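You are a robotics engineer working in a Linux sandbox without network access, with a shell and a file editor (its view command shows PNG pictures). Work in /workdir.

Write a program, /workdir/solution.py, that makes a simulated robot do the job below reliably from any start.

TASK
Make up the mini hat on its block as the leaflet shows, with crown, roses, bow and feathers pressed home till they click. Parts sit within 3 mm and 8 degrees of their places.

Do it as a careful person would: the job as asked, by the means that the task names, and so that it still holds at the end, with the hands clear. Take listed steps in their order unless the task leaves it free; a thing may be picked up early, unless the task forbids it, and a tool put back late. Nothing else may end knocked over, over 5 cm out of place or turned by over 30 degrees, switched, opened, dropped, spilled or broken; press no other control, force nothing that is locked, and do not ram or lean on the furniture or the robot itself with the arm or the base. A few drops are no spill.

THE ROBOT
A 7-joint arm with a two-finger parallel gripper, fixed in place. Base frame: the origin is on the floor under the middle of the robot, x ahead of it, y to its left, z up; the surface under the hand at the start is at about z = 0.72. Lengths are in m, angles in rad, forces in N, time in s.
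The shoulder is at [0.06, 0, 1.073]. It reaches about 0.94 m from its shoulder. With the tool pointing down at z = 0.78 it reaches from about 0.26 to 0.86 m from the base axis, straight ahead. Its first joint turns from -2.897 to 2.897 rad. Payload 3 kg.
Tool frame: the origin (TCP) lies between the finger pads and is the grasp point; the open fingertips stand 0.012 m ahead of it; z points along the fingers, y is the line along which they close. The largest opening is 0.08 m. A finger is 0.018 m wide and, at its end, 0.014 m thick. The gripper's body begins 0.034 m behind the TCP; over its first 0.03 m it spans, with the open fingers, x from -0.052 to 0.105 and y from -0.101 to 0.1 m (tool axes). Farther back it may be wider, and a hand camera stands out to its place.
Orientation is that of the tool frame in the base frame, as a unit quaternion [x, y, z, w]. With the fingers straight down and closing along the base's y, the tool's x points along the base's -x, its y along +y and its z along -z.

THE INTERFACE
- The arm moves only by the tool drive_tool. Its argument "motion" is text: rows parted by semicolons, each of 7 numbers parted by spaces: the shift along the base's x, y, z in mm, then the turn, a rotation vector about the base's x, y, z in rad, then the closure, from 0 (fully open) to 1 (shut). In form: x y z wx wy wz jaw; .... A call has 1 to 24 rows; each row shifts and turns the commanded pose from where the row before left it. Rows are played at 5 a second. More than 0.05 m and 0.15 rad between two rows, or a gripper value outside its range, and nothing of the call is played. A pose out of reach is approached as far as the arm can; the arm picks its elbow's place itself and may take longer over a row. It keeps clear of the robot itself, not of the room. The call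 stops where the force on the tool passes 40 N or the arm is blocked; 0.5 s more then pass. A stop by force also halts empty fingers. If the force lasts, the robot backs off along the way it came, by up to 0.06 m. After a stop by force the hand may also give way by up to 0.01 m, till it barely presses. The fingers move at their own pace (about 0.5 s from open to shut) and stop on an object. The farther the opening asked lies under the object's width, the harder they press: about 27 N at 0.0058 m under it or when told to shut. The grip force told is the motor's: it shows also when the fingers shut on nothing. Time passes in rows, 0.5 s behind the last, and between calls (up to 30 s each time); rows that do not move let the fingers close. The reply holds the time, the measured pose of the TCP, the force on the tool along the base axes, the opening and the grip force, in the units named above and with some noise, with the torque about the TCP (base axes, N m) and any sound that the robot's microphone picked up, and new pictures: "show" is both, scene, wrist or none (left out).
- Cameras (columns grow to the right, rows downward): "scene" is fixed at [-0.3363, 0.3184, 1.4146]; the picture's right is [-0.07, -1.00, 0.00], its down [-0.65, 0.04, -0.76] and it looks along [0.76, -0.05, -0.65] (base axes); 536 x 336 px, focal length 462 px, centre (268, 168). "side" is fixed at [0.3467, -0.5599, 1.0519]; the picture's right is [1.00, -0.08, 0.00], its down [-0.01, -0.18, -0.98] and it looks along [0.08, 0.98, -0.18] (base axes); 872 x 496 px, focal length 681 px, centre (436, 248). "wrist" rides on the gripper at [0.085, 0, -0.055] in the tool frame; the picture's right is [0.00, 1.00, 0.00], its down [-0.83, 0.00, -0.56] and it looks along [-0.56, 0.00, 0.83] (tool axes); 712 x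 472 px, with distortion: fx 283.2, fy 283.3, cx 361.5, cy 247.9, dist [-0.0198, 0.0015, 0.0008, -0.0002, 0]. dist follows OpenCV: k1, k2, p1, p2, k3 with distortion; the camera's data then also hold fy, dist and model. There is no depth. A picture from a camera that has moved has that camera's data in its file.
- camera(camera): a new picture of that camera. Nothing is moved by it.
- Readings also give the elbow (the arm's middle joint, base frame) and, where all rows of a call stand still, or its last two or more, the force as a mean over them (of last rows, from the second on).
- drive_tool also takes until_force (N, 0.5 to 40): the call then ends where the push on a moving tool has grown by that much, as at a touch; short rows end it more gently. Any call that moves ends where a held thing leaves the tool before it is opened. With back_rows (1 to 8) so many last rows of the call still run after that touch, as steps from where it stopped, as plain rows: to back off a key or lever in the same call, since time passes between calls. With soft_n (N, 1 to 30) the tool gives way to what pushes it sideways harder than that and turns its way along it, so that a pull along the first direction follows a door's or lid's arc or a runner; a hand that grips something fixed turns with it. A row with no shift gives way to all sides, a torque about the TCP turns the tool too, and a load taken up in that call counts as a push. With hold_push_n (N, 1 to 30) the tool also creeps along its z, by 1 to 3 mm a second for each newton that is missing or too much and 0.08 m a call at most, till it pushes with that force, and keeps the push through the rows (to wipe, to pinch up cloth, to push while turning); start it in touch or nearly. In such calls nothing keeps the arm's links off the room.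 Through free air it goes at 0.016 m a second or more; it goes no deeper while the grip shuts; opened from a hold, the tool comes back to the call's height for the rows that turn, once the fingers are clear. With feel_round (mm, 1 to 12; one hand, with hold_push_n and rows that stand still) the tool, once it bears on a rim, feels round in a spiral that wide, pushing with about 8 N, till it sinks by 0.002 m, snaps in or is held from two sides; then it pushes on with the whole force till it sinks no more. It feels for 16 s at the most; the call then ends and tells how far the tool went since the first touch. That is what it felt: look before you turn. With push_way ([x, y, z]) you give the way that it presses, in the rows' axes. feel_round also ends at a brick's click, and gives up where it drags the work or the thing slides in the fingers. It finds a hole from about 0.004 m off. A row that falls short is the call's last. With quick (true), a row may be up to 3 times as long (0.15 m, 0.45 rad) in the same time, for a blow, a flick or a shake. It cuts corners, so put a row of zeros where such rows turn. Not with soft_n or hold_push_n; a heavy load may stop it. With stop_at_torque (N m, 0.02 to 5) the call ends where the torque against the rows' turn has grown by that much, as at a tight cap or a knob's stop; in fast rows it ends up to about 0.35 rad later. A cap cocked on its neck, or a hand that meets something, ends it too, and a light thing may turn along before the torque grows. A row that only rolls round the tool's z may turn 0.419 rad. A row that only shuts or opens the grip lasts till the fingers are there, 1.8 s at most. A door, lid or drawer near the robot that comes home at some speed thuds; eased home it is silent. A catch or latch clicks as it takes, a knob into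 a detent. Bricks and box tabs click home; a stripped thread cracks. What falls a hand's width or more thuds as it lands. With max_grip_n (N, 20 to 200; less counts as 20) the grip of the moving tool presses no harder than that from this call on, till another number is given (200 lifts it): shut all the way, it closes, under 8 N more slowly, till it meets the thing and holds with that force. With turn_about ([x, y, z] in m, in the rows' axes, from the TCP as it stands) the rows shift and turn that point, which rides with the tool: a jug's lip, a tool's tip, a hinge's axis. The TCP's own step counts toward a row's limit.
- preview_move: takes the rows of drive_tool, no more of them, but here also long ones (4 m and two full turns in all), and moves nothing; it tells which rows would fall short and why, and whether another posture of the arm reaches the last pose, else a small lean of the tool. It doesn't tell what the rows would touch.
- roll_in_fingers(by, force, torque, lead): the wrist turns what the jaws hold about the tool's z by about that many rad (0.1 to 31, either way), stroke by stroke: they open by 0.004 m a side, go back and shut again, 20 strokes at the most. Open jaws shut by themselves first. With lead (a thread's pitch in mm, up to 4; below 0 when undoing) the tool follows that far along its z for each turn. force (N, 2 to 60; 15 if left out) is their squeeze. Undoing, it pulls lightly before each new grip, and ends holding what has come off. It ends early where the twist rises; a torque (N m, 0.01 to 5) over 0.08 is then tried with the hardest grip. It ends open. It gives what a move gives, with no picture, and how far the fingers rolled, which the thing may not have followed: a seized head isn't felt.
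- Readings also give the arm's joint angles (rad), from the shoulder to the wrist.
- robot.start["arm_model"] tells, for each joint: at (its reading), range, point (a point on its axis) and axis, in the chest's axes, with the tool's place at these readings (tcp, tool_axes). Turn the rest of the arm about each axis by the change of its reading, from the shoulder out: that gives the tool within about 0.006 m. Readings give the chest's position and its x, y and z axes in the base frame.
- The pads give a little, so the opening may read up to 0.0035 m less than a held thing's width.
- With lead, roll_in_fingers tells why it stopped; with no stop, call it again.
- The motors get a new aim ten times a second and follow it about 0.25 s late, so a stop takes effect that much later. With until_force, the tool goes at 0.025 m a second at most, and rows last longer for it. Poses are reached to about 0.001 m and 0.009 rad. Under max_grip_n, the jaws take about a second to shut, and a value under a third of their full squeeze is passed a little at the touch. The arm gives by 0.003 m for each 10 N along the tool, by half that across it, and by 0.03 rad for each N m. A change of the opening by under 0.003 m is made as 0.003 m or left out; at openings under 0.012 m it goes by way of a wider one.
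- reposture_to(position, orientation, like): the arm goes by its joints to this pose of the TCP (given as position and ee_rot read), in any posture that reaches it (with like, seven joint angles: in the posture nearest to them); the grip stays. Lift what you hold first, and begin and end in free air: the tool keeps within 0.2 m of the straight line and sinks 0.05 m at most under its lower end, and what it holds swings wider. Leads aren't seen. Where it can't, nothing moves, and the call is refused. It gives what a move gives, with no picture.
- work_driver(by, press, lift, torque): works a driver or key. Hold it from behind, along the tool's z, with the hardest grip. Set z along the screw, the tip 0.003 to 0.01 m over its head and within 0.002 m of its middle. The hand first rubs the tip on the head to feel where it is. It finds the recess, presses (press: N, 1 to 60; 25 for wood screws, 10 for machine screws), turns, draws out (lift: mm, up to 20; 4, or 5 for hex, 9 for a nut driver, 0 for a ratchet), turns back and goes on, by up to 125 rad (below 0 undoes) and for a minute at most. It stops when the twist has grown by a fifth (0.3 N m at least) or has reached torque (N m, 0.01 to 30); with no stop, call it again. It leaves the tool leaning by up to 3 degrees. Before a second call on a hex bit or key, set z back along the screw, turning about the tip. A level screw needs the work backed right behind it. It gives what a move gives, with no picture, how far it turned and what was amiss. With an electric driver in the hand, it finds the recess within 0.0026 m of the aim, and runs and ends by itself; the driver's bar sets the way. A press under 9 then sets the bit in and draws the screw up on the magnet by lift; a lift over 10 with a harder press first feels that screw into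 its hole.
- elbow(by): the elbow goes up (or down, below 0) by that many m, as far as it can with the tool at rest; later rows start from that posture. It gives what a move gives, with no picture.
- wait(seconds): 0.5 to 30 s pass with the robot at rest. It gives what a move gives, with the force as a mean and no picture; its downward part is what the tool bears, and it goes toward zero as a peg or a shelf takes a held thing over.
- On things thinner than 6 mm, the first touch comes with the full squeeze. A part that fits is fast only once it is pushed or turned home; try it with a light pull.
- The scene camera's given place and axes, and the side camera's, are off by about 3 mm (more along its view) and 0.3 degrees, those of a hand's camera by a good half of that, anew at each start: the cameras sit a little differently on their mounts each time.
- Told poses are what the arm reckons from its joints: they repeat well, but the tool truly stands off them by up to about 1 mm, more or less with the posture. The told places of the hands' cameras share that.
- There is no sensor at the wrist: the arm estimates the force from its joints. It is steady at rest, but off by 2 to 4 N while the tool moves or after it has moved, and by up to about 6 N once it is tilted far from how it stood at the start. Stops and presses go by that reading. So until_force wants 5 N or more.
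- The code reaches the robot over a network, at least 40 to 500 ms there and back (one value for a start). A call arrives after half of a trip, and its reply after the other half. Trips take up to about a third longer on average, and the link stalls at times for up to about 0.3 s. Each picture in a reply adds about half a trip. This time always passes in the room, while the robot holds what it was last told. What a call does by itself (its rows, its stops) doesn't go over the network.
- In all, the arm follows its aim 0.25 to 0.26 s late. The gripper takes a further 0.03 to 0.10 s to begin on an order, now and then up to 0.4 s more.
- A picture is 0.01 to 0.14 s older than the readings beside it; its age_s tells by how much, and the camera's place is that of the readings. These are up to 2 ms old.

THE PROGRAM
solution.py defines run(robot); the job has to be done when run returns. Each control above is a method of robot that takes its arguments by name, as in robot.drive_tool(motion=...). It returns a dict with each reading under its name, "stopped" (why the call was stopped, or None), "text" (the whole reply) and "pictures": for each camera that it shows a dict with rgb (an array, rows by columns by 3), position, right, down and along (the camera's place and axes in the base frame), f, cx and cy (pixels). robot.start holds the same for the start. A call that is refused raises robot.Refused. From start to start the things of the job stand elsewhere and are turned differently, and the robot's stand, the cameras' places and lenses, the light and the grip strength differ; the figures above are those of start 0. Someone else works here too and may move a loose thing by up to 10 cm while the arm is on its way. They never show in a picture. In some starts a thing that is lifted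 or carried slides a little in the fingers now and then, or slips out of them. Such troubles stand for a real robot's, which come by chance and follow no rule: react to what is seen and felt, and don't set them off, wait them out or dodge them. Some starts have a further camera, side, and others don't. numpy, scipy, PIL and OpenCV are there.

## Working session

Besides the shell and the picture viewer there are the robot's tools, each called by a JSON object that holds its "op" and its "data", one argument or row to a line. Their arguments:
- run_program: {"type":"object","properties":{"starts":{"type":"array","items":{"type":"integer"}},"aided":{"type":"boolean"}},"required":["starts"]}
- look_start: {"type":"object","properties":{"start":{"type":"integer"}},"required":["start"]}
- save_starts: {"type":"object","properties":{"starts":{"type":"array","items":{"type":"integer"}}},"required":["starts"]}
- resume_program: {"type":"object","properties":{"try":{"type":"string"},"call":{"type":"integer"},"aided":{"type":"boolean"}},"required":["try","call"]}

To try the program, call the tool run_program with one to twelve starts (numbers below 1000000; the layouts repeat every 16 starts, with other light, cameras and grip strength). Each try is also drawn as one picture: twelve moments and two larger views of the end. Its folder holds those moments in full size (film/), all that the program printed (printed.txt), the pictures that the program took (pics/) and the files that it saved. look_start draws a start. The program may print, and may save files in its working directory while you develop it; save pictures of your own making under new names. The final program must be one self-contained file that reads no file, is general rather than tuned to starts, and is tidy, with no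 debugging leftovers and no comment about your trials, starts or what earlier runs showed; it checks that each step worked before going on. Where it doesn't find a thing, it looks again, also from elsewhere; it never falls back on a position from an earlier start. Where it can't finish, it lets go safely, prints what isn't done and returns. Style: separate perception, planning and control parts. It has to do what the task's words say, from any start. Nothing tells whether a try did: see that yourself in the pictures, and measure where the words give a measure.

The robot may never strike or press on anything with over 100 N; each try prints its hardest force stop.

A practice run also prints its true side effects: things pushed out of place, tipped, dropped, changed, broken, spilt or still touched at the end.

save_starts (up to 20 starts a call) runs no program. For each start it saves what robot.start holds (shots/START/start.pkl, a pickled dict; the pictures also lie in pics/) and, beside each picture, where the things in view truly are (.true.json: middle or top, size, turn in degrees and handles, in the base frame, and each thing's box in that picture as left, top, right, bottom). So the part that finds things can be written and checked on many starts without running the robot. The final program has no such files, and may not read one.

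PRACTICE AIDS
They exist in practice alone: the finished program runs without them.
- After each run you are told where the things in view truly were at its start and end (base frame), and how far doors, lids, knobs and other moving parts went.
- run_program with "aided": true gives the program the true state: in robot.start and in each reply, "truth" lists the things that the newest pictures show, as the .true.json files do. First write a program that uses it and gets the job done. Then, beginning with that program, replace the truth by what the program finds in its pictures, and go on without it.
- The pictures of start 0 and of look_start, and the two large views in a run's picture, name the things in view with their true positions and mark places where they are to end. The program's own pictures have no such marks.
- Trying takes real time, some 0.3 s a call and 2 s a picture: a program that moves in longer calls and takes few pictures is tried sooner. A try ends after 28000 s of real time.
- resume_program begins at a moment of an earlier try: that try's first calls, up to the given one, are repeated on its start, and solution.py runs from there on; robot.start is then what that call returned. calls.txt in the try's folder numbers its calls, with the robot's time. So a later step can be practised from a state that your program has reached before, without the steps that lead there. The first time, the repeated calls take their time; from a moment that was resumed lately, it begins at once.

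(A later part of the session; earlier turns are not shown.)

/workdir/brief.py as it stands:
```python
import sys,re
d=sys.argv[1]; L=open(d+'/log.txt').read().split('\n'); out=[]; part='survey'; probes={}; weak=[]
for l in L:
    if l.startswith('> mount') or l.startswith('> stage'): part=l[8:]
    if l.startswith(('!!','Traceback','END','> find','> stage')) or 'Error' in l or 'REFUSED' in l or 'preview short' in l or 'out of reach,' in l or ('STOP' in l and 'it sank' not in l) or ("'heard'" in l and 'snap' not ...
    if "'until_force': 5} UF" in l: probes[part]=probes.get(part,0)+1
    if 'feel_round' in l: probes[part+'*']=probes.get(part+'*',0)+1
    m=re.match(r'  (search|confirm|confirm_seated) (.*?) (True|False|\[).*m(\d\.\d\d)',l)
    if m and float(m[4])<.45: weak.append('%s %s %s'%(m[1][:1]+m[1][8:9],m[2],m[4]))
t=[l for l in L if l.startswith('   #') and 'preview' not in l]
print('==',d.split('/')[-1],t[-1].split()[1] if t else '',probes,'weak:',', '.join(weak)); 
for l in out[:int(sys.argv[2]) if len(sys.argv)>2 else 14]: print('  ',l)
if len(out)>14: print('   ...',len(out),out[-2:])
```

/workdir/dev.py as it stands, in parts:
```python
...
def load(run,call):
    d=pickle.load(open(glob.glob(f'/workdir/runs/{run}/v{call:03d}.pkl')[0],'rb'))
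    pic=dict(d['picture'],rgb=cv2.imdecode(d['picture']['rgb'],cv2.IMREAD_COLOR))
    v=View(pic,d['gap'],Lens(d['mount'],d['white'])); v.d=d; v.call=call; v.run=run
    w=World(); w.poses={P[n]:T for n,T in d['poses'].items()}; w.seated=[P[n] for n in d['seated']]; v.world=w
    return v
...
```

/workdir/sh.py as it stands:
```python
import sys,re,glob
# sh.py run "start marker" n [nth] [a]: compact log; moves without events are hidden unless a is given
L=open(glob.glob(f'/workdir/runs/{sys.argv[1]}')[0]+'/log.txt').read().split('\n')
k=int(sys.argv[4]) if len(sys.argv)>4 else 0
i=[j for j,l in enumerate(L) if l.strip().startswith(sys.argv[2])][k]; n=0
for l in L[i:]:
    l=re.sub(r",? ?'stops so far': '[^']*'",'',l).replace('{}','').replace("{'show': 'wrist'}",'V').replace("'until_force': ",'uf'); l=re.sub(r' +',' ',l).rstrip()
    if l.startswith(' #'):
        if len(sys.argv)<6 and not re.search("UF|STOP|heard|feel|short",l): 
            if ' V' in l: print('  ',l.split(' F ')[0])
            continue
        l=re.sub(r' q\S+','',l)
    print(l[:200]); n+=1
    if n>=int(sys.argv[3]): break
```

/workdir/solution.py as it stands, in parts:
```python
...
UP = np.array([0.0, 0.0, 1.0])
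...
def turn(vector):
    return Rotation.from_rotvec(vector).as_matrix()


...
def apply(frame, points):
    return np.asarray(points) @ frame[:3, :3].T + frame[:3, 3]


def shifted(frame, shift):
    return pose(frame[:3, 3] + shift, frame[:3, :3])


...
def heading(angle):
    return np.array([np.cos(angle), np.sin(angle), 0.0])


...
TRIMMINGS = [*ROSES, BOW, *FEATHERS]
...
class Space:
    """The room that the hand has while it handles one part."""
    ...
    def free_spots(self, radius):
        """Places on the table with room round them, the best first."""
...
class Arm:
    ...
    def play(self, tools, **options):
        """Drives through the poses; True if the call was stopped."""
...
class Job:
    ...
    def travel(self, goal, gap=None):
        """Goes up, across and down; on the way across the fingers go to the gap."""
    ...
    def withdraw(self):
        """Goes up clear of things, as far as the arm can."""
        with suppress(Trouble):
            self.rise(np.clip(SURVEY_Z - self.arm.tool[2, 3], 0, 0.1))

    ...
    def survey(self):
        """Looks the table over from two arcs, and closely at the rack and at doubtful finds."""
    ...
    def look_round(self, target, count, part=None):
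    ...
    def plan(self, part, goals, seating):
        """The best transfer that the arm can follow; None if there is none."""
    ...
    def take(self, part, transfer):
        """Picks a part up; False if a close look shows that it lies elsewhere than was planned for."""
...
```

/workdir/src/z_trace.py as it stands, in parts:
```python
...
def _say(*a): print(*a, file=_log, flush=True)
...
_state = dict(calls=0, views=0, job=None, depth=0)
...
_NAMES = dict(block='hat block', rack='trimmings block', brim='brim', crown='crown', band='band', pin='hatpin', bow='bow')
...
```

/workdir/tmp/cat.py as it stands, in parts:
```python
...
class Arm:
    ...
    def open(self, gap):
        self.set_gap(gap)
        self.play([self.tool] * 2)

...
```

```bash
cd /workdir && cat src/70_job.py src/z_trace.py
```

```text
# ======================================================================================
# The job
# ======================================================================================

ORDER = [BRIM, CROWN, BAND, *ROSES, BOW, *FEATHERS, PIN]


class Job:
    def __init__(self, robot):
        self.arm, self.world = Arm(robot), World()
        scene = robot.start['pictures']['scene']
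        self.middle = scene['position'] + scene['along'] * (TABLE_Z - scene['position'][2]) / scene['along'][2]
        self.held = None        # the part in the fingers
        self.handle = None
        self.in_hand = None     # its pose in the tool frame
        self.origin = None      # where it was taken from
        self.banned = []        # tool poses that didn't work

    def work(self):
        self.survey()
        if pin_gets_shut_in(self.world):
            self.attempt(self.stage, PIN)
        for part in ORDER:
            self.attempt(self.mount, part)
        self.withdraw()

    def attempt(self, step, part):
        """Repeats a step, from wherever the part has got to, till it has worked."""
        for _ in range(7):
            try:
                self.free_hand()
                return step(part)
            except Trouble as trouble:
                print(f'{part.name}: {trouble}')
        raise Hopeless(f'gave up on the {part.name}')

    def stand_down(self):
        """Leaves things safe when the job can't be finished."""
        with suppress(Trouble, self.arm.robot.Refused):
            if self.arm.holds:
                self.set_down(self.origin)
        with suppress(Trouble, self.arm.robot.Refused):
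            if self.held:
                self.release()
            self.withdraw()

    # ---- Moving about ----

    def space(self, part=None):
        return Space(self.world, part or self.held, self.banned)

    def travel(self, goal, gap=None):
        """Goes up, across and down; on the way across the fingers go to the gap."""
        boxes = [hand_boxes(self.arm.gap), hand_boxes(gap or self.arm.gap)]
        if self.held:
            boxes += [bounds(apply(self.in_hand, piece.corners)) for piece in self.held.pieces]
        up, over = self.space().route(self.arm.tool, goal, np.vstack(boxes))
        if not near(self.arm.tool, up, 2 * MM, np.inf):
            self.arm.move(up, 0.03)
        if gap:
            self.arm.set_gap(gap)
        self.arm.move(over, 0.03 if self.held else 0.045)
        if not near(over, goal, MM, np.inf):
            self.arm.move(goal, 0.02)

    def rise(self, height):
        self.arm.move(shifted(self.arm.tool, UP * height), 0.015)

    def withdraw(self):
        """Goes up clear of things, as far as the arm can."""
        with suppress(Trouble):
            self.rise(np.clip(SURVEY_Z - self.arm.tool[2, 3], 0, 0.1))

    def straighten(self):
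        if abs(self.arm.elbow_drift()) > 0.3:
            self.withdraw()
            self.arm.straighten()

    # ---- Looking ----

    def survey(self):
        """Looks the table over from two arcs, and closely at the rack and at doubtful finds."""
        arm, world, views = self.arm, self.world, []
        arm.move(shifted(arm.tool, UP * max(0.0, SURVEY_Z - arm.tool[2, 3])))
        for tool in survey_stations(self.middle, arm.tool):
            self.straighten()
            if arm.reaches([tool]):
                arm.move(tool, 0.045)
                views.append(arm.view())
        world.map_table(views, self.middle)
        if RACK in world.poses:
            close_views = self.look_round(apply(world.poses[RACK], RACK.middle), 4)
            world.confirm(RACK, close_views)
            views += close_views
        world.add_small_parts(views, self.middle)
        for part in list(world.hunches):
            if not self.look_for(part, [world.hunches.pop(part)], 2):
                world.poses.pop(part, None)
        for part in (CROWN, BAND, PIN):
            if part not in world.poses:
                self.look_for(part, blind_spots(world, views), 2)

    def look_round(self, target, count, part=None):
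        views = []
        self.straighten()
        for tool in self.space(part).viewpoints(target):
            if len(views) < count and self.arm.reaches([tool]):
                with suppress(Trouble):
                    self.travel(tool)
                    views.append(self.arm.view())
        return views

    def look_for(self, part, places, count):
        """Looks at one place after the other, and straight at a doubtful find, till the part is found."""
        def found_at(place):
            views = self.look_round(place, count, part)
            return bool(views) and self.world.find_again(part, views, place)

        hunches = self.world.hunches
        for place in places:
            hunches.pop(part, None)
            if found_at(place) or part in hunches and found_at(hunches.pop(part)):
                return True
        return False

    def find(self, part):
        """Looks for a part that isn't where it was thought to be, from more and more places."""
        poses = self.world.poses
        if self.look_for(part, [apply(poses[thing], thing.middle) for thing in (part, RACK, BLOCK) if thing in poses], 3):
            return
        self.survey()
        if part not in self.world.poses and not self.look_for(part, search_places(self.middle), 2):
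            raise Hopeless(f'the {part.name} is nowhere to be seen')

    # ---- Handling ----

    def plan(self, part, goals, seating):
        """The best transfer that the arm can follow; None if there is none."""
        self.straighten()
        for _ in range(12):
            transfer = best_transfer(part, self.world.poses[part], goals, self.space(part), seating)
            if transfer is None:
                return None
            grasp, release = self.world.poses[part] @ transfer.grip, transfer.goal @ transfer.grip
            way = [shifted(tool, UP * rise) for tool in (grasp, release) for rise in (0.1, 0, 0.1)]
            if self.arm.reaches(way):
                return transfer
            self.banned.append(release if self.arm.reaches(way[:3]) else grasp)
        return None

    def take(self, part, transfer):
        """Picks a part up; False if a close look shows that it lies elsewhere than was planned for."""
        arm, world, handle = self.arm, self.world, transfer.handle
        planned = world.poses[part]
        self.travel(shifted(planned @ transfer.grip, UP * HOVER), open_gap(handle))
        if not world.confirm(part, [arm.view()]):
            self.find(part)
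            if not near(planned, world.poses[part], 3 * MM, 8 * DEG):
                return False
            self.travel(shifted(planned @ transfer.grip, UP * HOVER), open_gap(handle))
        grasp = world.poses[part] @ transfer.grip
        if not near(planned, world.poses[part], 8 * MM, 12 * DEG) or np.isinf(self.space(part).cost(grasp, open_gap(handle))):
            return False
        arm.move(shifted(grasp, UP * (HOVER - 0.01)))
        touched = arm.lower(shifted(grasp, UP * 4 * MM), 7, 4 * MM) or arm.lower(grasp, 7, MM)
        if touched and not near(arm.tool, grasp, 2.5 * MM, np.inf):
            self.banned.append(grasp)
            self.rise(HOVER)
            raise Trouble('the fingers met something on the way down')
        self.held, self.handle, self.origin = part, handle, world.poses[part]
        self.in_hand = inverse(arm.tool) @ self.origin
        self.in_hand[1, 3] -= apply(self.in_hand, handle.middle)[1]
        if not arm.close(handle.width):
            raise Trouble('the fingers missed it')
        if part in TRIMMINGS and not arm.draw_up(0.01):
            self.banned.append(grasp)
            self.release()
            raise Trouble('its stem is jammed')
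        arm.move(shifted(grasp, UP * 0.03), 0.015)
        if self.check_hold(arm.view()) > 7 * MM:
            raise Trouble('it has slid in the fingers')
        return True

    def check_hold(self, view):
        """Sights the held part; gives how far it has slid."""
        before, self.in_hand = self.in_hand, held_pose(self.held, self.in_hand, self.handle, view)
        self.world.poses[self.held] = view.tool @ self.in_hand
        return np.linalg.norm(apply(self.in_hand - before, self.handle.middle))

    def release(self):
        arm, part, tool = self.arm, self.held, self.arm.tool
        self.world.poses[part], self.held = tool @ self.in_hand, None
        arm.open(max(open_gap(self.handle) if part is CROWN else release_gap(self.handle), arm.gap + 4 * MM))
        if part is CROWN and abs((inverse(tool) @ arm.tool)[1, 3]) > 2 * MM:
            # The hand is drawn aside: a pad clings, and is stripped off downward.
            arm.lower(shifted(arm.tool, -UP * 0.011), 30)
        self.rise(HOVER)

    def set_down(self, goal):
        tool = goal @ inverse(self.in_hand)
        if not near(self.arm.tool, tool, 3 * MM, 5 * DEG):
            self.travel(shifted(tool, UP * 0.025))
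            if self.held in TRIMMINGS and tilt_of(goal) < 20 * DEG:
                tool = shifted(tool, self.find_hole(shifted(tool, UP * self.held.lead)))
            self.arm.lower(tool, 6, 3 * MM)
        self.release()

    def free_hand(self):
        """After a trouble: what the hand still holds goes back to where it came from, what it lost is looked for."""
        part = self.held
        if self.arm.holds:
            self.set_down(self.origin)
        elif part:
            self.release()
            self.find(part)

    def stage(self, part):
        """Lays a part down where it can be taken up the right way for its seat."""
        for _ in range(4):
            if part not in self.world.poses:
                self.find(part)
            transfer = self.plan(part, staging_goals(part, self.world, self.banned), False)
            if transfer is None:
                self.banned.clear()
                self.find(part)
                raise Trouble('the hand has no way to take it')
            if self.take(part, transfer):
                self.set_down(transfer.goal)
                if not self.world.confirm(part, [self.arm.view()]):
                    self.find(part)
                return
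        raise Trouble('it keeps turning up elsewhere')

    def mount(self, part):
        for _ in range(6):
            for thing in (seat_of(part)[0], part):
                if thing not in self.world.poses:
                    self.find(thing)
            transfer = self.plan(part, seat_goals(part, self.world), True)
            if transfer is None:
                self.stage(part)
            elif self.take(part, transfer):
                self.put_on(part)
                self.release()
                return self.check_seat(part)
        raise Trouble('it keeps turning up elsewhere')

    def check_seat(self, part):
        world = self.world
        if not world.confirm_seated(part, [self.arm.view()]):
            if not world.confirm_seated(part, self.look_round(apply(world.poses[part], part.middle), 3, part)):
                raise Trouble('it does not sit in its place')

    def put_on(self, part):
        """Brings the held part home, with a fresh look after each miss."""
        for _ in range(1 if part is PIN else 3):    # a pin that has missed may have turned in the fingers
            seat = self.line_up(part)
            try:
                return self.insert(part, seat @ inverse(self.in_hand))
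            except Missed as miss:
                print(f'{part.name}: {miss}')
                self.rise(max(0.0, (seat - self.arm.tool @ self.in_hand)[2, 3] + part.lead + 0.016))
        raise Trouble('it does not go home')

    def line_up(self, part):
        """Brings the held part over its seat and sights both; gives the pose that the part is to reach."""
        base = seat_of(part)[0]
        for _ in range(4):
            goal, _ = best_goal(self.space(), self.handle, inverse(self.in_hand), seat_goals(part, self.world))
            if goal is None:
                raise Trouble('it cannot reach its seat as it is held')
            seat, tool = inverse(self.world.poses[base]) @ goal, goal @ inverse(self.in_hand)
            peek = -38 * MM * unit(tool[:3, 0] * (1, 1, 0)) * (part is BRIM)
            self.travel(shifted(tool, UP * (part.lead + 0.016) + peek))
            view = self.arm.view()
            self.check_hold(view)
            if not self.world.confirm(base, [view]):
                self.set_down(self.origin)
                self.find(base)
                raise Trouble('the hat has been moved')
            goal = self.world.poses[base] @ seat
            if near(goal @ inverse(self.in_hand), tool, 4 * MM, 5 * DEG):
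                return goal
        raise Trouble('it keeps sliding in the fingers')

    def insert(self, part, home):
        """Lowers the held part into or onto its seat, and presses it till it clicks if it is to."""
        def short_by(height):
            return not arm.clicked and arm.tool[2, 3] > home[2, 3] + height

        arm = self.arm
        arm.clicked = False
        if part is PIN or part in TRIMMINGS:
            home = shifted(home, self.find_hole(shifted(home, UP * (part.lead - part.drop))))
        else:
            arm.move(shifted(home, UP * (part.lead + 6 * MM)))
        for force in (7,) if part is PIN else (7, 9, 12):
            if short_by(0 if force == 7 else 2.5 * MM):
                arm.lower(shifted(home, -UP * MM), force, 3 * MM)
        if short_by(2.5 * MM) and part is not PIN:
            arm.work_in()
        for force in (8, 15, 22, 30):
            if part.clicks and not arm.clicked:
                arm.lower(shifted(arm.tool, -UP * (4 + 0.4 * force) * MM), force)
        if part.clicks and not arm.clicked:
            raise Missed('it did not click')
        if short_by(part.lead / 2):
            raise Missed('it sticks half way')

    def find_hole(self, mouth):
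        """Probes about a tool pose that should have the tip at a hole's mouth; gives the shift at which it has."""
        arm, misses = self.arm, []
        for _ in range(12):
            tool = shifted(mouth, next_probe(mouth, misses))
            arm.lower(shifted(tool, UP * ((arm.tool - tool)[2, 3] - (4 if misses else 10) * MM)), 5, 4 * MM)
            arm.lower(shifted(tool, -UP * 6.5 * MM), 5, 1.5 * MM)
            shift = (arm.tool - mouth)[:3, 3]
            if arm.clicked or shift[2] < -4 * MM:
                return shift * (1, 1, 0)
            misses.append(shift)
            self.rise(8 * MM)
        raise Missed('its tip did not find the hole')


def run(robot):
    job = Job(robot)
    try:
        job.work()
        print('The hat is made up.')
    except (Trouble, Hopeless, robot.Refused) as trouble:
        job.stand_down()
        print(f'Stopped: {trouble}. Not done:', ', '.join(part.name for part in ORDER if part not in job.world.seated))


# ---- development trace ----
import pickle as _pk, time as _tm, json as _js
_log = open('log.txt', 'w')
def _say(*a): print(*a, file=_log, flush=True)
def _p(T): return '[%.1f %.1f %.1f y%.1f t%.1f]' % (*T[:3, 3] * 1000, yaw_of(T) / DEG, tilt_of(T) / DEG)
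def _t(T):
    y, l = tool_angles(T); return '[%.1f %.1f %.1f y%.0f l%.0f]' % (*T[:3, 3] * 1000, (y - bearing(T[:3, 3])) / DEG, np.linalg.norm(l) / DEG)
_state = dict(calls=0, views=0, job=None, depth=0)
class _Robot:
    def __init__(s, r): s._r = r; s.start = r.start; s.Refused = r.Refused
    def __getattr__(s, name):
        f = getattr(s._r, name)
        def call(**k):
            _state['calls'] += 1
            try: r = f(**k)
            except s.Refused as e: _say('   REFUSED', name, str(e)[:200]); raise
            if r.get('t', 0) > 1150: raise SystemError('dev cap')
            if name == 'preview_move':
                if 'would fall short' in r: _say('   #%d preview short: %s' % (_state['calls'], str(r['would fall short'])[:140]))
                return r
            ex = {a: b for a, b in r.items() if not a.startswith(('joints allow', 'stopped in', 'mean')) and a not in ('t', 'position', 'ee_rot', 'ft_force', 'ft_torque', 'finger_gap', 'finger_force', 'joint angles', 'elbow', 'chest position', 'chest axes', 'stopped', 'text', 'pictures', 'truth')}
            st = r.get('stopped') or ''
            _say('   #%d %.0fs' % (_state['calls'], r['t']), _t(pose(r['position'], Rotation.from_quat(r['ee_rot']).as_matrix())), 'F', r['ft_force'], 'g%.1f' % (r['finger_gap'] * 1000), 'q%.2f' % r['joint angles'][2], name if name != 'drive_tool' else '',
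                 {a: b for a, b in k.items() if a not in ('motion', 'position', 'orientation', 'like')} or '', 'UF' if 'as much as was asked' in st else 'STOP ' + st[:150] if st else '', str(ex)[:250] if ex else '')
            if r.get('pictures'): _state['truth'] = r.get('truth')
            return r
        return call
_NAMES = dict(block='hat block', rack='trimmings block', brim='brim', crown='crown', band='band', pin='hatpin', bow='bow')
def _truth(part, T):
    key = _NAMES.get(part.name, part.name.split()[-1]); c = apply(T, part.middle)
    L = [t for t in _state.get('truth') or [] if key in t['name']]
    if not L: return ''
    t = min(L, key=lambda t: np.linalg.norm(t['centre'] - c)); e = (c - t['centre']) * 1000
    return 'err(%.1f %.1f %.1f) true y%.0f t%.0f' % (*e, t['yaw'], t['tilt'])
def _wrap(cls, name, show=None):
    f = getattr(cls, name)
    def g(s, *a, **k):
        if not show: _say('>', name, *[x.name for x in a if isinstance(x, Part)])
        t0 = _tm.process_time(); r = f(s, *a, **k)
        if show: _say(' ', name, show(s, r, *a, **k), '(%.1fs)' % (_tm.process_time() - t0))
        return r
    setattr(cls, name, g)
for _n in ('survey', 'find', 'take', 'release', 'set_down', 'stage', 'mount', 'line_up', 'insert', 'withdraw'): _wrap(Job, _n)
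_wrap(Job, 'plan', lambda s, r, part, goals, seating: r and '%s cost %.1f h%s grip %s at %s to %s' % (part.name, r.cost, (r.handle.middle * 1000).round(), (apply(inverse(r.grip), r.handle.middle) * 1000).round(), _t(s.world.poses[part] @ r.grip), _t(r.goal @ r.grip)))
_wrap(World, 'search', lambda s, r, part, *a: '%s %s m%.2f' % (part.name, _p(r.pose), r.merit()))
_fit, _fits = fit, []
def fit(*a, **k):
    r = _fit(*a, **k); _fits[:] = _fits[-1:] + [r]; return r
def _m(f): return 'm%.2f(s%.2f c%.2f n%d)' % (f.merit(), f.support, f.colour, f.seen)
_wrap(Job, 'find_hole', lambda s, r, *a: str((r * 1000).round(1)))
_wrap(World, 'confirm', lambda s, r, part, *a: '%s %s %s %s %s' % (part.name, r, _p(_fits[-1].pose), _m(_fits[-1]), _truth(part, _fits[-1].pose)))
_wrap(World, 'confirm_seated', lambda s, r, part, *a: '%s %s %s off %s %s %s' % (part.name, r, _p(_fits[-1].pose), ((_fits[-1].pose - s.poses[seat_of(part)[0]] @ seat_of(part)[1])[:3, 3] * 1000).round(1), _m(_fits[-1]), _truth(part, _fits[-1].pose)))
_held_pose = held_pose
def held_pose(part, in_hand, handle, view):
    r = _held_pose(part, in_hand, handle, view)
    _say('  held', part.name, *['%s d%s r%s;' % (_m(f), (apply(inverse(view.tool) @ f.pose, handle.middle) - apply(in_hand, handle.middle)).round(4) * 1000, (rotvec((inverse(view.tool) @ f.pose)[:3, :3] @ in_hand[:3, :3].T) / DEG).round(1)) for f in _fits], _truth(part, view.tool @ r))
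    return r
_view = Arm.view
def _logged_view(s):
    v = _view(s); j = _state['job']; _state['views'] += 1
    d = dict(picture=s.reply['pictures']['wrist'], gap=s.gap, mount=s.lens.mount, white=s.lens.white, call=_state['calls'], truth=_state.get('truth'),
             poses={p.name: T for p, T in j.world.poses.items()}, seated=[p.name for p in j.world.seated], held=j.held and j.held.name, in_hand=j.in_hand,
             handle=j.held and [h is j.handle for h in j.held.handles].index(True))
    d['picture'] = dict(d['picture'], rgb=cv2.imencode('.png', d['picture']['rgb'])[1])
    _pk.dump(d, open('v%03d.pkl' % _state['calls'], 'wb'))
    return v
Arm.view = _logged_view
_init = Job.__init__
def _logged_init(s, robot): _init(s, robot); _state['job'] = s
Job.__init__ = _logged_init
_run = run
def run(robot):
    import builtins, traceback
    globals()['print'] = lambda *a, **k: builtins.print(*a, **k) if k else (builtins.print(*a), _say('!!', *a))
    try: _run(_Robot(robot))
    except Exception: _say(traceback.format_exc()); raise
    finally:
        j = _state['job']; _pk.dump(dict(raised=j.world.raised, clutter=j.world.clutter, poses={p.name: T for p, T in j.world.poses.items()}), open('world.pkl', 'wb'))
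        _say('END cpu %.0fs views %d calls %d' % (_tm.process_time(), _state['views'], _state['calls']))
```

```bash
cd /workdir && ls runs | tail -12 && python sh.py 039_start64 "> mount band" 60 | cut -c1-260
```

```text
035_start57
035_start60
035_start61
036_start0
037_start60
038_start60
039_start64
039_start65
039_start67
039_start70
039_start72
039_start73
> mount band
> withdraw
 plan band cost 1.6 h[0. 0. 7.] grip [0. 0. 8.] at [276.2 566.7 735.0 y6 l0] to [374.5 212.7 766.9 y15 l0] (1.0s)
> take band
    #122 203s [276.2 566.2 784.8 y6 l0]
 confirm band False [287.0 571.5 720.0 y0.0 t0.0] m0.00(s0.02 c0.00 n230) err(112.0 -2.5 0.7) true y63 t0 (0.2s)
> find band
> withdraw
    #131 214s [251.6 501.3 897.2 y-0 l0]
    #135 221s [329.9 520.2 896.9 y77 l0]
    #138 227s [206.9 567.8 897.1 y-76 l0]
 search band [175.9 574.8 720.0 y0.0 t0.0] m0.59 (0.7s)
 plan band cost 1.6 h[0. 0. 7.] grip [0. 0. 8.] at [175.9 574.8 735.0 y41 l0] to [374.5 212.7 766.9 y15 l0] (1.3s)
> take band
    #142 236s [175.4 575.0 785.8 y41 l0]
 confirm band True [175.1 575.2 720.3 y0.0 t0.0] m0.76(s0.76 c1.00 n243) err(0.1 1.2 0.9) true y63 t0 (0.1s)
    #148 246s [174.4 575.0 764.6 y41 l0]
 held band m0.64(s0.69 c0.86 n248) d[-0.1 0.1 -0.5] r[ 0. -0.2 -0. ]; m0.67(s0.72 c0.87 n249) d[ 0.2 0.1 -0.8] r[ 0.1 -0. -0.7]; err(-0.2 1.3 0.4) true y62 t0
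> line_up band
 #149 248s [174.8 574.4 836.3 y41 l0] F [-0.7, 0.5, 1.7] g0.0 STOP stopped in row 3: the held thing left the tool; the commanded pose is now the measured one
!! band: it slipped out of the fingers
> release
> find band
    #155 255s [161.1 506.2 999.1 y0 l0]
    #158 259s [233.5 538.7 999.1 y76 l0]
    #161 265s [104.2 563.1 999.3 y-76 l0]
 search band [176.5 573.6 720.0 y0.0 t0.0] m0.58 (0.5s)
> mount band
 plan band cost 1.6 h[0. 0. 7.] grip [0. 0. 8.] at [176.5 573.6 735.0 y41 l0] to [374.5 212.7 766.9 y15 l0] (1.2s)
> take band
    #165 275s [176.4 573.7 785.1 y41 l0]
 confirm band True [175.5 572.8 720.2 y0.0 t0.0] m0.77(s0.77 c0.99 n243) err(-0.5 0.8 0.9) true y63 t0 (0.1s)
    #171 284s [175.3 572.5 764.7 y42 l0]
 held band m0.65(s0.69 c0.87 n251) d[-0.3 0.1 -0.6] r[ 0. -0.3 -0. ]; m0.68(s0.72 c0.88 n248) d[ 0. 0.1 -0.8] r[ 0. -0.1 0.1]; err(0.0 0.7 1.2) true y63 t0
> line_up band
    #175 291s [374.8 212.9 826.7 y15 l1]
 held band m0.64(s0.72 c0.80 n250) d[ 0.1 -0. -0. ] r[0.1 0.2 0. ]; m0.64(s0.71 c0.80 n248) d[ 0.1 -0. -0.1] r[ 0.2 0.3 -0.3]; err(0.4 0.6 0.6) true y-8 t0
 confirm brim True [374.7 213.9 747.9 y49.2 t0.1] m0.52(s0.57 c0.83 n315) err(0.8 1.0 0.1) true y49 t0 (0.3s)
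> insert band
 #177 298s [375.1 214.3 766.5 y16 l0] F [-0.9, -0.3, 1.9] g56.6 {uf7} UF
> release
    #180 302s [375.1 214.0 815.9 y16 l0]
 confirm_seated band True [375.0 214.4 752.1 y-70.3 t0.2] off [0. 0. 0.2] m0.69(s0.82 c0.70 n141) err(1.0 1.3 -0.2) true y-7 t0 (0.1s)
> mount red rose
 plan red rose cost 1.7 h[ 0. 0. 11.] grip [0. 0. 6.] at [563.1 103.2 781.2 y-54 l6] to [352.9 168.0 779.2 y20 l6] (1.3s)
> take red rose
    #184 308s [563.8 104.0 831.9 y-54 l6]
 confirm red rose True [563.6 103.5 764.3 y-42.7 t0.0] m0.60(s0.61 c0.97 n55) err(1.6 -0.5 0.3) true y-43 t0 (0.1s)
    #191 319s [563.4 103.7 811.6 y-54 l6]
 held red rose m0.53(s0.60 c0.79 n57) d[ 1. 0.2 -0. ] r[ 0. -0.5 0. ]; m0.66(s0.73 c0.83 n55) d[ 0.1 -0.1 0.7] r[ 0.1 -4.1 0.1]; err(0.3 -0.7 0.1) true y-43 t2
> line_up red rose
    #195 326s [353.7 168.0 803.5 y19 l6]
 held red rose m0.65(s0.73 c0.79 n57) d[ 0.5 0.1 -0.3] r[ 0. -0.5 0. ]; m0.68(s0.76 c0.80 n56) d[ 0.3 -0. -0.1] r[-0.2 -2.1 0.2]; err(0.2 0.0 0.4) true y49 t3
 confirm brim True [374.4 213.8 748.0 y49.2 t0.1] m0.58(s0.66 c0.79 n202) err(0.4 0.8 0.2) true y49 t0 (0.1s)
> insert red rose
 find_hole [ 0.2 0.3 -0. ] (0.0s)
 #198 332s [353.5 168.6 778.8 y19 l7] F [-1.2, 0.3, 6.0] g26.0 {uf7} {'heard': 'snap'}
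> release
    #201 336s [353.3 168.2 827.8 y19 l7]
 confirm_seated red rose True [352.3 167.4 762.9 y49.2 t0.2] off [0.5 0.4 0.5] m0.58(s0.61 c0.91 n56) err(1.3 0.4 0.9) true y49 t0 (0.1s)
> mount pink rose
 plan pink rose cost 0.8 h[ 0. 0. 11.] grip [0. 0. 6.] at [559.5 188.9 781.3 y27 l0] to [395.7 166.4 779.3 y113 l0] (0.8s)
> take pink rose
    #205 340s [560.1 188.9 830.9 y27 l0]
 confirm pink rose True [559.5 189.3 764.3 y-42.7 t0.0] m0.57(s0.60 c0.92 n56) err(0.6 0.3 0.3) true y-43 t0 (0.1s)
    #212 351s [559.3 188.9 811.4 y26 l0]
 held pink rose m0.11(s0.18 c0.37 n66) d[ 0.1 0.1 14.4] r[-0.2 -0.1 0.1]; m0.07(s0.14 c0.26 n71) d[ 0.1 0.1 20.6] r[-0.2 -0.7 0. ]; err(0.4 -0.4 0.3) true y-43 t4
> line_up pink rose
    #216 358s [395.1 167.0 804.2 y113 l1]
 held pink rose m0.27(s0.40 c0.47 n72) d[-0.1 -0.1 14.6] r[ 0.2 8.2 -0.1]; m0.13(s0.23 c0.30 n68) d[-0.1 -0.2 22.7] r[-0.2 -3.4 0. ]; err(0.0 0.7 0.2) true y50 t4
 confirm brim True [374.2 213.9 748.2 y49.2 t0.1] m0.59(s0.69 c0.73 n256) err(0.2 -0.1 0.4) true y49 t0 (0.1s)
> insert pink rose
 find_hole [ 0.4 -0.1 -0. ] (0.0s)
 #219 364s [395.9 166.4 778.8 y113 l1] F [0.3, 0.4, 3.7] g26.2 {uf7} UF {'heard': 'snap'}
> release
    #222 368s [395.5 166.3 828.7 y113 l1]
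 confirm_seated pink rose True [395.8 166.3 763.5 y49.1 t0.2] off [ 0.3 -0.2 1. ] m0.54(s0.55 c0.96 n56) err(0.8 1.3 1.5) true y49 t0 (0.1s)
> mount yellow rose
 plan yellow rose cost 0.7 h[ 0. 0. 11.] grip [0. 0. 6.] at [517.9 144.1 781.3 y75 l0] to [424.3 199.8 779.5 y155 l0] (1.2s)
> take yellow rose
    #226 373s [518.2 144.4 831.2 y75 l0]
 confirm yellow rose True [517.7 145.3 764.3 y-42.7 t0.0] m0.64(s0.66 c0.93 n56) err(0.8 -0.7 0.3) true y-43 t0 (0.0s)
```

```bash
cd /workdir && cat tmp/sl.py; python tmp/sl.py 03 2>&1 | tail -40; cat dev.py | head -80
```

```text
import re,glob,sys,numpy as np
for f in sum((sorted(glob.glob(f'runs/{p}*/log.txt')) for p in sys.argv[1:]),[]):
    for l in open(f):
        m=re.match(r'  held (.*?) m([\d.]+).*?; m([\d.]+)\S* \S+ \S+ d\[(.*?)\] r\[(.*?)\];(.*)',l)
        if m and float(m[3])>float(m[2])+.08 and (np.abs(np.array(m[4].split(),float)).max()>1.5 or np.abs(np.array(m[5].split(),float)).max()>5) or 'slipped' in l or (m and max(float(m[2]),float(m[3]))<.3): print(f[5:-8],*(m.groups() if m else [l.strip()]))
035_start50 brim 0.17 0.18 -2.1 -0.3 18.5  0.5 -1.6  0.6  err(0.6 -0.8 0.5) true y-73 t0
035_start50 right feather 0.13 0.11 -0.1  0.4 35.6  0.5 -0.5  0.3  err(0.4 1.4 -0.5) true y-74 t0
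035_start50 pin 0.22 0.14  0.5 -0.1 21.8  0.3 -0.8  5.7  err(-0.2 -0.6 -0.4) true y39 t82
035_start55 pin 0.08 0.03 -2.4  0.2 18.1 -0.1 -1.4  0.1  err(1.4 -3.0 -1.4) true y104 t85
035_start55 brim 0.15 0.17 -0.6  0.2 17.5 -0.4 -1.1  0.2  err(1.3 0.0 0.3) true y54 t0
035_start55 brim 0.17 0.16 -1.2 -0.  17.9  0.2 -1.   0.3  err(0.4 -0.8 0.7) true y6 t0
035_start55 yellow rose 0.61 0.73  1.9  0.1 -1.4 -0.8 -0.  -0.   err(0.6 -1.5 1.1) true y8 t1
035_start55 left feather 0.15 0.13 -0.6  0.  34.3  0.  -5.   1.6  err(-0.7 0.5 -0.2) true y-27 t0
035_start55 left feather 0.27 0.17 -0.2  0.  34.9 -0.6 -1.5  0.5  err(-0.5 -0.1 -0.3) true y9 t1
035_start55 right feather 0.25 0.20 -0.7 -0.2 34.7  0.1 -6.1 -0.1  err(-0.8 0.2 0.1) true y-24 t0
035_start55 right feather 0.14 0.09 -0.4  0.3 35.1 -0.9  0.2  0.2  err(-0.6 -0.3 -0.3) true y9 t1
035_start57 left feather 0.27 0.18 -0.7 -0.  34.6 -0.1 -4.8 -0.5  err(-0.1 0.0 0.1) true y13 t0
035_start57 right feather 0.15 0.13 -0.9  0.2 34.   0.2 -5.2  1.2  err(0.1 0.6 1.0) true y11 t0
035_start57 pin 0.27 0.27 -8.2 -0.1 17.2 -0.  -0.2 -0.1  err(-0.5 -1.7 0.1) true y52 t83
035_start60 left feather 0.13 0.08 -1.2  0.4 34.3 -0.4 -5.8 -0.2  err(1.0 0.8 -0.6) true y-114 t0
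035_start60 left feather 0.26 0.21 -0.5  0.1 34.2 -1.2 -1.   1.5  err(-0.4 0.6 -0.7) true y5 t0
035_start60 pin 0.26 0.10 -2.6 -0.2 17.5 -0.  -0.2 -0.1  err(1.5 -0.5 -1.1) true y157 t83
035_start60 pin 0.60 0.70 -2.5 -0.2  1.4 -0.1 -0.5  0.1  err(-0.4 1.0 -3.5) true y-91 t83
035_start61 yellow rose 0.52 0.72  1.7 -0.  -0.3  1.6 -1.2 -0.1  err(-0.6 -1.2 0.8) true y-39 t3
035_start61 left feather 0.20 0.14 -0.6  0.1 34.9  0.4 -5.8 -0.6  err(-1.0 -0.6 0.1) true y-38 t1
035_start61 right feather 0.15 0.10 -0.6 -0.  34.6  1.1 -6.6  0.4  err(0.6 -0.2 0.1) true y-41 t0
035_start61 right feather 0.19 0.13 -0.2  0.3 35.2 -0.4  0.3  0.5  err(-0.8 -0.5 0.1) true y-8 t1
039_start64 brim 0.19 0.18 -0.4  0.1 16.8 0.1 1.3 0.5  err(0.3 -0.1 0.6) true y49 t0
039_start64 !! band: it slipped out of the fingers
039_start64 pink rose 0.11 0.07  0.1  0.1 20.6 -0.2 -0.7  0.   err(0.4 -0.4 0.3) true y-43 t4
039_start64 pink rose 0.27 0.13 -0.1 -0.2 22.7 -0.2 -3.4  0.   err(0.0 0.7 0.2) true y50 t4
039_start64 pin 0.22 0.17 13.6  0.3 13.5  0.2  2.1 -0.2  err(-0.4 -0.4 0.1) true y-115 t1
039_start65 brim 0.19 0.14 -0.3  0.1 18.8  0.5 -1.4 -1.2  err(-0.4 -0.0 0.3) true y65 t0
039_start65 brim 0.18 0.19 -0.3  0.1 16.9 0.1 1.  0.8  err(-1.0 -0.3 0.7) true y49 t0
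039_start65 left feather 0.24 0.20  0.1 -0.4 35.3  0.1  0.3 -0.1  err(-0.6 1.0 0.4) true y49 t0
039_start67 brim 0.16 0.16 -0.4  0.1 17.5  0.8 -2.1 -1.5  err(0.5 0.4 0.5) true y161 t0
039_start67 brim 0.17 0.18 -0.4 -0.2 17.6 -0.1 -2.7 -1.5  err(-0.2 0.7 0.3) true y37 t0
039_start67 left feather 0.23 0.21 -0.   0.2 34.7 -0.3 -7.  -0.7  err(1.3 0.8 0.2) true y-45 t0
039_start67 pin 0.24 0.18 12.1 -0.2 15.9 -0.4 -1.4  0.3  err(0.1 -0.3 0.4) true y-144 t1
039_start70 brim 0.16 0.15 -0.7  0.1 17.1 0.2 0.5 0.9  err(-1.4 -0.5 0.2) true y12 t0
039_start70 left feather 0.27 0.24 -3.8 -0.7 34.9  0.  -1.1 -1.7  err(0.0 -0.4 0.3) true y12 t1
039_start70 pin 0.20 0.13 -0.3  2.2 20.  -0.2 -3.8 -3.3  err(-0.0 -0.9 0.9) true y5 t82
039_start72 pin 0.20 0.21 11.4  0.1 15.   0.8  2.1 -0.6  err(1.1 0.3 0.6) true y-106 t2
039_start73 brim 0.16 0.18 -0.5  0.1 17.4 -0.1 -2.5  0.9  err(-0.6 0.3 1.0) true y-28 t0
039_start73 pin 0.25 0.19 -5.6 -0.3 16.9  0.7  1.  -1.   err(-9.9 -13.0 2.3) true y28 t82
"""development helpers: loads the concatenated sources as a module"""
import glob,json,pickle,sys,time,types,os
import numpy as np, cv2
np.set_printoptions(precision=2,suppress=True,linewidth=170)
_src=''.join(open(f).read() for f in sorted(glob.glob('/workdir/src/[0-9]*.py')))
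open('/workdir/tmp/cat.py','w').write(_src)
exec(compile(_src,'/workdir/tmp/cat.py','exec'))
def sheet(ims,cols,name='/workdir/tmp/a.png'):
    H=max(i.shape[0] for i in ims);W=max(i.shape[1] for i in ims)
    ims=[np.pad(i,((0,H-i.shape[0]),(0,W-i.shape[1]),(0,0))) for i in ims]
    while len(ims)%cols: ims.append(np.zeros_like(ims[0]))
    cv2.imwrite(name,np.vstack([np.hstack(ims[r:r+cols]) for r in range(0,len(ims),cols)]))
def raw_truth(s):
    th={}
    for f in glob.glob(f'/workdir/shots/{s}/pics/*.true.json'):
        for t in json.load(open(f))['things']: th[(t['name'],tuple(t['centre']))]=t
    return list(th.values())
def true_poses(s):
    T=raw_truth(s%16); out={}
    for t in T:
        c=np.array(t['centre']); y=t['yaw']*DEG; n=t['name']
        for k,nm in (('block','hat block'),('brim','straw hat brim'),('crown','straw hat crown'),('band','hat band')):
            if n==nm: out[k]=upright([c[0],c[1],.72],y)
        if n=='pearl hatpin':
            a=heading(y+np.pi/2); out['pin']=pose([*(c-a*.0175)[:2],.7275],turn(UP*(y-np.pi/2))@turn([0,82*DEG,0]))
        if n=='hat bow':
            F=upright([c[0],c[1],.764],y); F=F@pose([-.03,.03,0]); out['rack']=shifted(F,-UP*.044)
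            for k,(x,yy) in {'red rose':(30,-90),'yellow rose':(-30,-90),'pink rose':(-30,-30),'bow':(30,-30),'left feather':(-30,90),'right feather':(30,90)}.items(): out[k]=F@pose([x*MM,yy*MM,0])
    return out
def survey_data(s):
    return pickle.load(open(glob.glob(f'/workdir/runs/01[56]_start{s}/survey.pkl')[0],'rb'))
def gam(rgb,g=.65): return (255*(rgb[...,::-1]/255)**g).astype(np.uint8)
def overlay(view,uv,k=3,box=None,pad=15,cols=None):
    x0,y0,x1,y1=box if box else (max(0,int(uv[:,0].min()-pad)),max(0,int(uv[:,1].min()-pad)),int(uv[:,0].max()+pad),int(uv[:,1].max()+pad))
    im=cv2.resize(gam(view.rgb[y0:y1,x0:x1]),None,fx=k,fy=k,interpolation=cv2.INTER_CUBIC)
    for i,p in enumerate(uv): cv2.circle(im,tuple(np.round(((p-[x0,y0])+.5)*k-.5).astype(int)),1,(0,255,0) if cols is None else cols[i],-1)
    return im
P={p.name:p for p in [BLOCK,RACK,BRIM,CROWN,BAND,PIN,*TRIMMINGS]}
def load(run,call):
    d=pickle.load(open(glob.glob(f'/workdir/runs/{run}/v{call:03d}.pkl')[0],'rb'))
    pic=dict(d['picture'],rgb=cv2.imdecode(d['picture']['rgb'],cv2.IMREAD_COLOR))
    v=View(pic,d['gap'],Lens(d['mount'],d['white'])); v.d=d; v.call=call; v.run=run
    w=World(); w.poses={P[n]:T for n,T in d['poses'].items()}; w.seated=[P[n] for n in d['seated']]; v.world=w
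    return v
def calls(run): return sorted(int(os.path.basename(f)[1:-4]) for f in glob.glob(f'/workdir/runs/{run}/v*.pkl'))
def crop(v,part,T,size=330,others=(),dots=True,pad=12,g=.65):
    uv=v.project(apply(T,part.corners)); c=(uv.min(0)+uv.max(0))/2; h=np.ptp(uv,axis=0).max()/2+pad; k=size/(2*h)
    M=np.array([[k,0,-(c[0]-h)*k],[0,k,-(c[1]-h)*k]]); im=cv2.warpAffine(gam(v.rgb,g),M,(size,size),flags=cv2.INTER_CUBIC)
    if dots:
        for p in v.project(outline(part,T,v,others)[0]): cv2.circle(im,tuple(map(int,np.round(M@[*p,1]))),1,(0,255,0),-1)
    cv2.putText(im,'%s %d'%(v.run[-3:],v.call),(2,12),0,.4,(0,0,255)); return im
RUNS={6:'020_start6',0:'021_start0',1:'021_start1',3:'021_start3',**{s:f'024_start{s}' for s in (2,4,5,7,8,9,10,11,12,13,14,15)}}
def survey_views(run):
    vs=[]
    for c in calls(run)[:18]:
        vs.append(load(run,c))
    return vs
def desc(T): y,l=tool_angles(T); return 'r%.2f y%d t%d'%(np.linalg.norm((T[:3,3]-SHOULDER)[:2]),(y-bearing(T[:3,3]))/DEG,np.linalg.norm(l)/DEG)
def world_of(s):
    W=pickle.load(open(f'/workdir/tmp/w{s}.pkl','rb')); w=World(); w.raised=W['raised']; w.poses={P[n]:T for n,T in true_poses(s).items()}; w.clutter=clutter_of(w.raised,w.skins())
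    w.on_table=[p for k in (BLOCK,BRIM,CROWN,BAND,RACK) for p in apply(w.poses[k],k.corners)]
    return w
```

```bash
cd /workdir && cat src/t_dev.py src/t_jam.py ed.py sh.py lg.sh; ls runs/039_start64 | head -20; python - <<'E'
import json,glob
f=sorted(glob.glob('shots/0/pics/*.true.json'))[0]
for t in json.load(open(f))['things']: print({k:v for k,v in t.items() if k!='box'})
E
```

```text
import pickle
class Dev:
    def __init__(s, robot):
        s.r=robot; s.last=robot.start; s.aim=s.tool; s.jaw=0.0 if robot.start['finger_gap']>.078 else (1.0 if robot.start['finger_force']>5 else 1-robot.start['finger_gap']/.08); s.log=open('log.txt','w'); s.S=[]
    @property
    def tool(s): return pose(s.last['position'],Rotation.from_quat(s.last['ee_rot']).as_matrix())
    def say(s,*a): print(*a,file=s.log,flush=True)
    def rows(s,poses,tag='',**k):
        out=[];a=s.aim
        for p in poses:
            out.append(' '.join('%.5f'%v for v in [*(p[:3,3]-a[:3,3])*1000,*rotvec(p[:3,:3]@a[:3,:3].T),s.jaw])); a=p
        s.aim=a
        while out:
            s.last=s.r.drive_tool(motion=';'.join(out[:24]),**k); out=out[24:]
            if s.last['stopped']: break
        if s.last['stopped'] or 'hold_push_n' in k or 'soft_n' in k: s.aim=s.tool
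        r=s.last
        ex={k:v for k,v in r.items() if not k.startswith(('joints allow','stopped in','mean')) and k not in('t','position','ee_rot','ft_force','ft_torque','finger_gap','finger_force','joint angles','elbow','chest position','chest axes','stopped','text','pictures','truth')}
        s.say(tag,'t',r['t'],'p',r['position'],'F',r['ft_force'],'T',r['ft_torque'],'gap',r['finger_gap'],r['finger_force'],'q',r['joint angles'],(r['stopped'] or '')[:150].replace('the force on the tool changed by as much as was asked; the commanded pose now lies on the row\'s line, as far along as the tool got','UF'),ex or '')
        return r
    def go(s,T,step=.045,tag='',hold=0,**k): return s.rows(glide(s.aim,T,step)+[T]*hold,tag,**k)
    def by(s,d,step=.045,tag='',**k): return s.go(shifted(s.aim,np.array(d,float)),step,tag,**k)
    def grip(s,w,tag='grip',**k): s.jaw=float(np.clip(1-w/.08,0,1)); return s.rows([s.aim]*2,tag,**k)
    def pic(s,name,truth=False):
        r=s.r.camera(camera='wrist'); s.S.append((name,r['pictures']['wrist'],s.last['position'],s.last['ee_rot'],s.last['finger_gap'],r.get('truth')))
        pickle.dump(s.S,open('close.pkl','wb'))
    def truth(s,*names):
        T=s.r.camera(camera='scene').get('truth',[])+s.r.camera(camera='wrist').get('truth',[])
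        T=list({(t['name'],tuple(t['centre'])):t for t in T}.values())
        for t in T:
            if any(n in t['name'] for n in names): s.say('   truth',t['name'],t['centre'],t['yaw'],t['tilt'])
        return T
    def over(s,T,z=.9,tag='over'):
        s.by([0,0,max(0,z-s.aim[2,3])],tag='up'); U=T.copy(); U[2,3]=z; s.go(U,tag=tag)
def run(robot):
    d=Dev(robot); g=d.tool
    def tr():
        T=robot.camera(camera='wrist')['truth']
        d.say('    ',[(t['name'][:8],t['centre'],t['yaw'],t['tilt']) for t in T if 'trimm' in t['name'] or 'rose' in t['name'] and abs(t['centre'][0]-.46)<.01])
    tr(); d.grip(.036); tr(); d.grip(0,'close'); tr()
    d.by([0,0,.012],step=.002,until_force=5,tag='lift'); tr()
    T=d.tool; y=0
    for k,a in enumerate((8,-8,8,-8,0)):
        d.rows([pose(T[:3,3]+UP*(k+.5)*.002,turn(UP*(a+y)/2*DEG)@T[:3,:3]),pose(T[:3,3]+UP*(k+1)*.002,turn(UP*a*DEG)@T[:3,:3])],'twist'); y=a; tr()
def sub(name,*pairs):
    import glob
    p=glob.glob(f'/workdir/src/{name}*.py')[0]; s=open(p).read()
    for a,b in zip(pairs[::2],pairs[1::2]):
        assert s.count(a)==1,(s.count(a),a); s=s.replace(a,b)
    open(p,'w').write(s)
def between(name,a,b,new):
    import glob
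    p=glob.glob(f'/workdir/src/{name}*.py')[0]; s=open(p).read()
    i=s.index(a); j=s.index(b,i) if b else len(s); open(p,'w').write(s[:i]+new+s[j:])
import sys,re,glob
# sh.py run "start marker" n [nth] [a]: compact log; moves without events are hidden unless a is given
L=open(glob.glob(f'/workdir/runs/{sys.argv[1]}')[0]+'/log.txt').read().split('\n')
k=int(sys.argv[4]) if len(sys.argv)>4 else 0
i=[j for j,l in enumerate(L) if l.strip().startswith(sys.argv[2])][k]; n=0
for l in L[i:]:
    l=re.sub(r",? ?'stops so far': '[^']*'",'',l).replace('{}','').replace("{'show': 'wrist'}",'V').replace("'until_force': ",'uf'); l=re.sub(r' +',' ',l).rstrip()
    if l.startswith(' #'):
        if len(sys.argv)<6 and not re.search("UF|STOP|heard|feel|short",l): 
            if ' V' in l: print('  ',l.split(' F ')[0])
            continue
        l=re.sub(r' q\S+','',l)
    print(l[:200]); n+=1
    if n>=int(sys.argv[3]): break
#!/bin/bash
for d in $(ls -dtr /workdir/runs/$1*); do python /workdir/brief.py $d $2; done
calls.txt
film
film.png
log.txt
pics
printed.txt
solution.py
v006.pkl
v009.pkl
v012.pkl
v015.pkl
v020.pkl
v023.pkl
v028.pkl
v031.pkl
v034.pkl
v037.pkl
v040.pkl
v043.pkl
v046.pkl
{'name': 'hat block', 'centre': [0.374, 0.213, 0.749], 'size': [0.124, 0.124, 0.058], 'yaw': -43.0, 'tilt': 0, 'foot_top_z': [0.72, 0.778]}
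{'name': 'straw hat brim', 'centre': [0.195, 0.391, 0.729], 'size': [0.16, 0.16, 0.018], 'yaw': -80.0, 'tilt': 0, 'foot_top_z': [0.72, 0.738]}
{'name': 'hat band', 'centre': [0.275, 0.565, 0.726], 'size': [0.058, 0.058, 0.013], 'yaw': 63.0, 'tilt': 0, 'foot_top_z': [0.72, 0.733]}
{'name': 'pearl hatpin', 'centre': [0.4, 0.526, 0.725], 'size': [0.015, 0.015, 0.055], 'yaw': -23.0, 'tilt': 82, 'foot_top_z': [0.712, 0.738]}
{'name': 'straw hat crown', 'centre': [0.53, 0.323, 0.743], 'size': [0.051, 0.051, 0.046], 'yaw': -170.0, 'tilt': 0, 'foot_top_z': [0.72, 0.766]}
{'name': 'hat feather', 'centre': [0.645, 0.273, 0.799], 'size': [0.033, 0.012, 0.089], 'yaw': -43.0, 'tilt': 0, 'foot_top_z': [0.755, 0.844]}
{'name': 'hat rose', 'centre': [0.562, 0.104, 0.769], 'size': [0.027, 0.027, 0.028], 'yaw': -43.0, 'tilt': 0, 'foot_top_z': [0.755, 0.783]}
{'name': 'hat rose', 'centre': [0.559, 0.189, 0.769], 'size': [0.027, 0.027, 0.028], 'yaw': -43.0, 'tilt': 0, 'foot_top_z': [0.755, 0.783]}
{'name': 'hat rose', 'centre': [0.518, 0.145, 0.769], 'size': [0.027, 0.027, 0.028], 'yaw': -43.0, 'tilt': 0, 'foot_top_z': [0.755, 0.783]}
{'name': 'hat bow', 'centre': [0.603, 0.149, 0.768], 'size': [0.033, 0.012, 0.026], 'yaw': -43.0, 'tilt': 0, 'foot_top_z': [0.755, 0.781]}
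{'name': 'hat feather', 'centre': [0.689, 0.232, 0.799], 'size': [0.033, 0.012, 0.089], 'yaw': -43.0, 'tilt': 0, 'foot_top_z': [0.755, 0.844]}
{'name': 'trimmings block', 'centre': [0.601, 0.191, 0.742], 'size': [0.11, 0.23, 0.044], 'yaw': -43.0, 'tilt': 0, 'foot_top_z': [0.72, 0.764]}
```

View /workdir/start0/pics/000_scene.png

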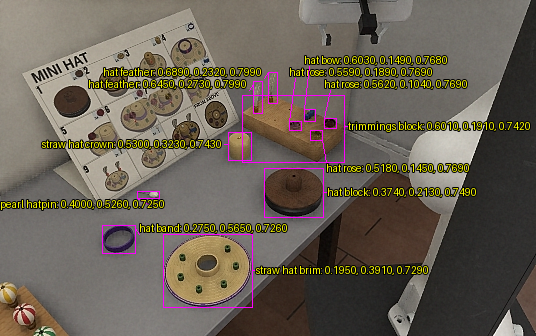

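```bash
cd /workdir && cat > src/t_drop.py <<'E'

def _work(self):
    arm, world = self.arm, self.world
    rng = np.random.default_rng(int(abs(arm.tool[0, 3]) * 1e4))
    self.survey()
    spots = Space(world).free_spots(0.03)
    for k, part in enumerate(rng.permutation(TRIMMINGS)):
        try:
            start = world.poses[part]
            tr = self.plan(part, [(shifted(start, UP * 0.05), 0)], True)
            if not tr or not self.take(part, tr): continue
            tool = arm.tool
            if k % 2:
                goal = shifted(tool, UP * rng.uniform(0.0, 0.04) + heading(rng.uniform(0, 6.3)) * rng.uniform(0.003, 0.03))
            else:
                goal = shifted(tool, UP * rng.uniform(0.0, 0.03)); goal[:2, 3] = spots[k // 2 % len(spots)]
                goal[:3, :3] = turn(heading(rng.uniform(0, 6.3)) * rng.uniform(0, 0.15)) @ goal[:3, :3]
            self.travel(goal)
            at = apply(arm.tool @ self.in_hand, part.middle)
            arm.open(arm.gap + 0.008); self.held = None; del world.poses[part]
            arm.play([arm.tool] * 5)
            _say('DROP', part.name, at.round(3))
            at[2] = 0.74
            views = self.look_round(at, 3, part)
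            key = _NAMES.get(part.name, part.name.split()[-1])
            for t in _state['truth']:
                if key in t['name'] and t['tilt'] > 8: _say('   LIES', t['name'], t['centre'], t['yaw'], t['tilt'], t['foot_top_z'])
        except Trouble as e:
            _say('trouble', e)
    self.withdraw()
Job.work = _work
E
cat src/[0-9]*.py src/z_trace.py src/t_drop.py > solution.py; python -m py_compile solution.py
```

```text
(no output)
```

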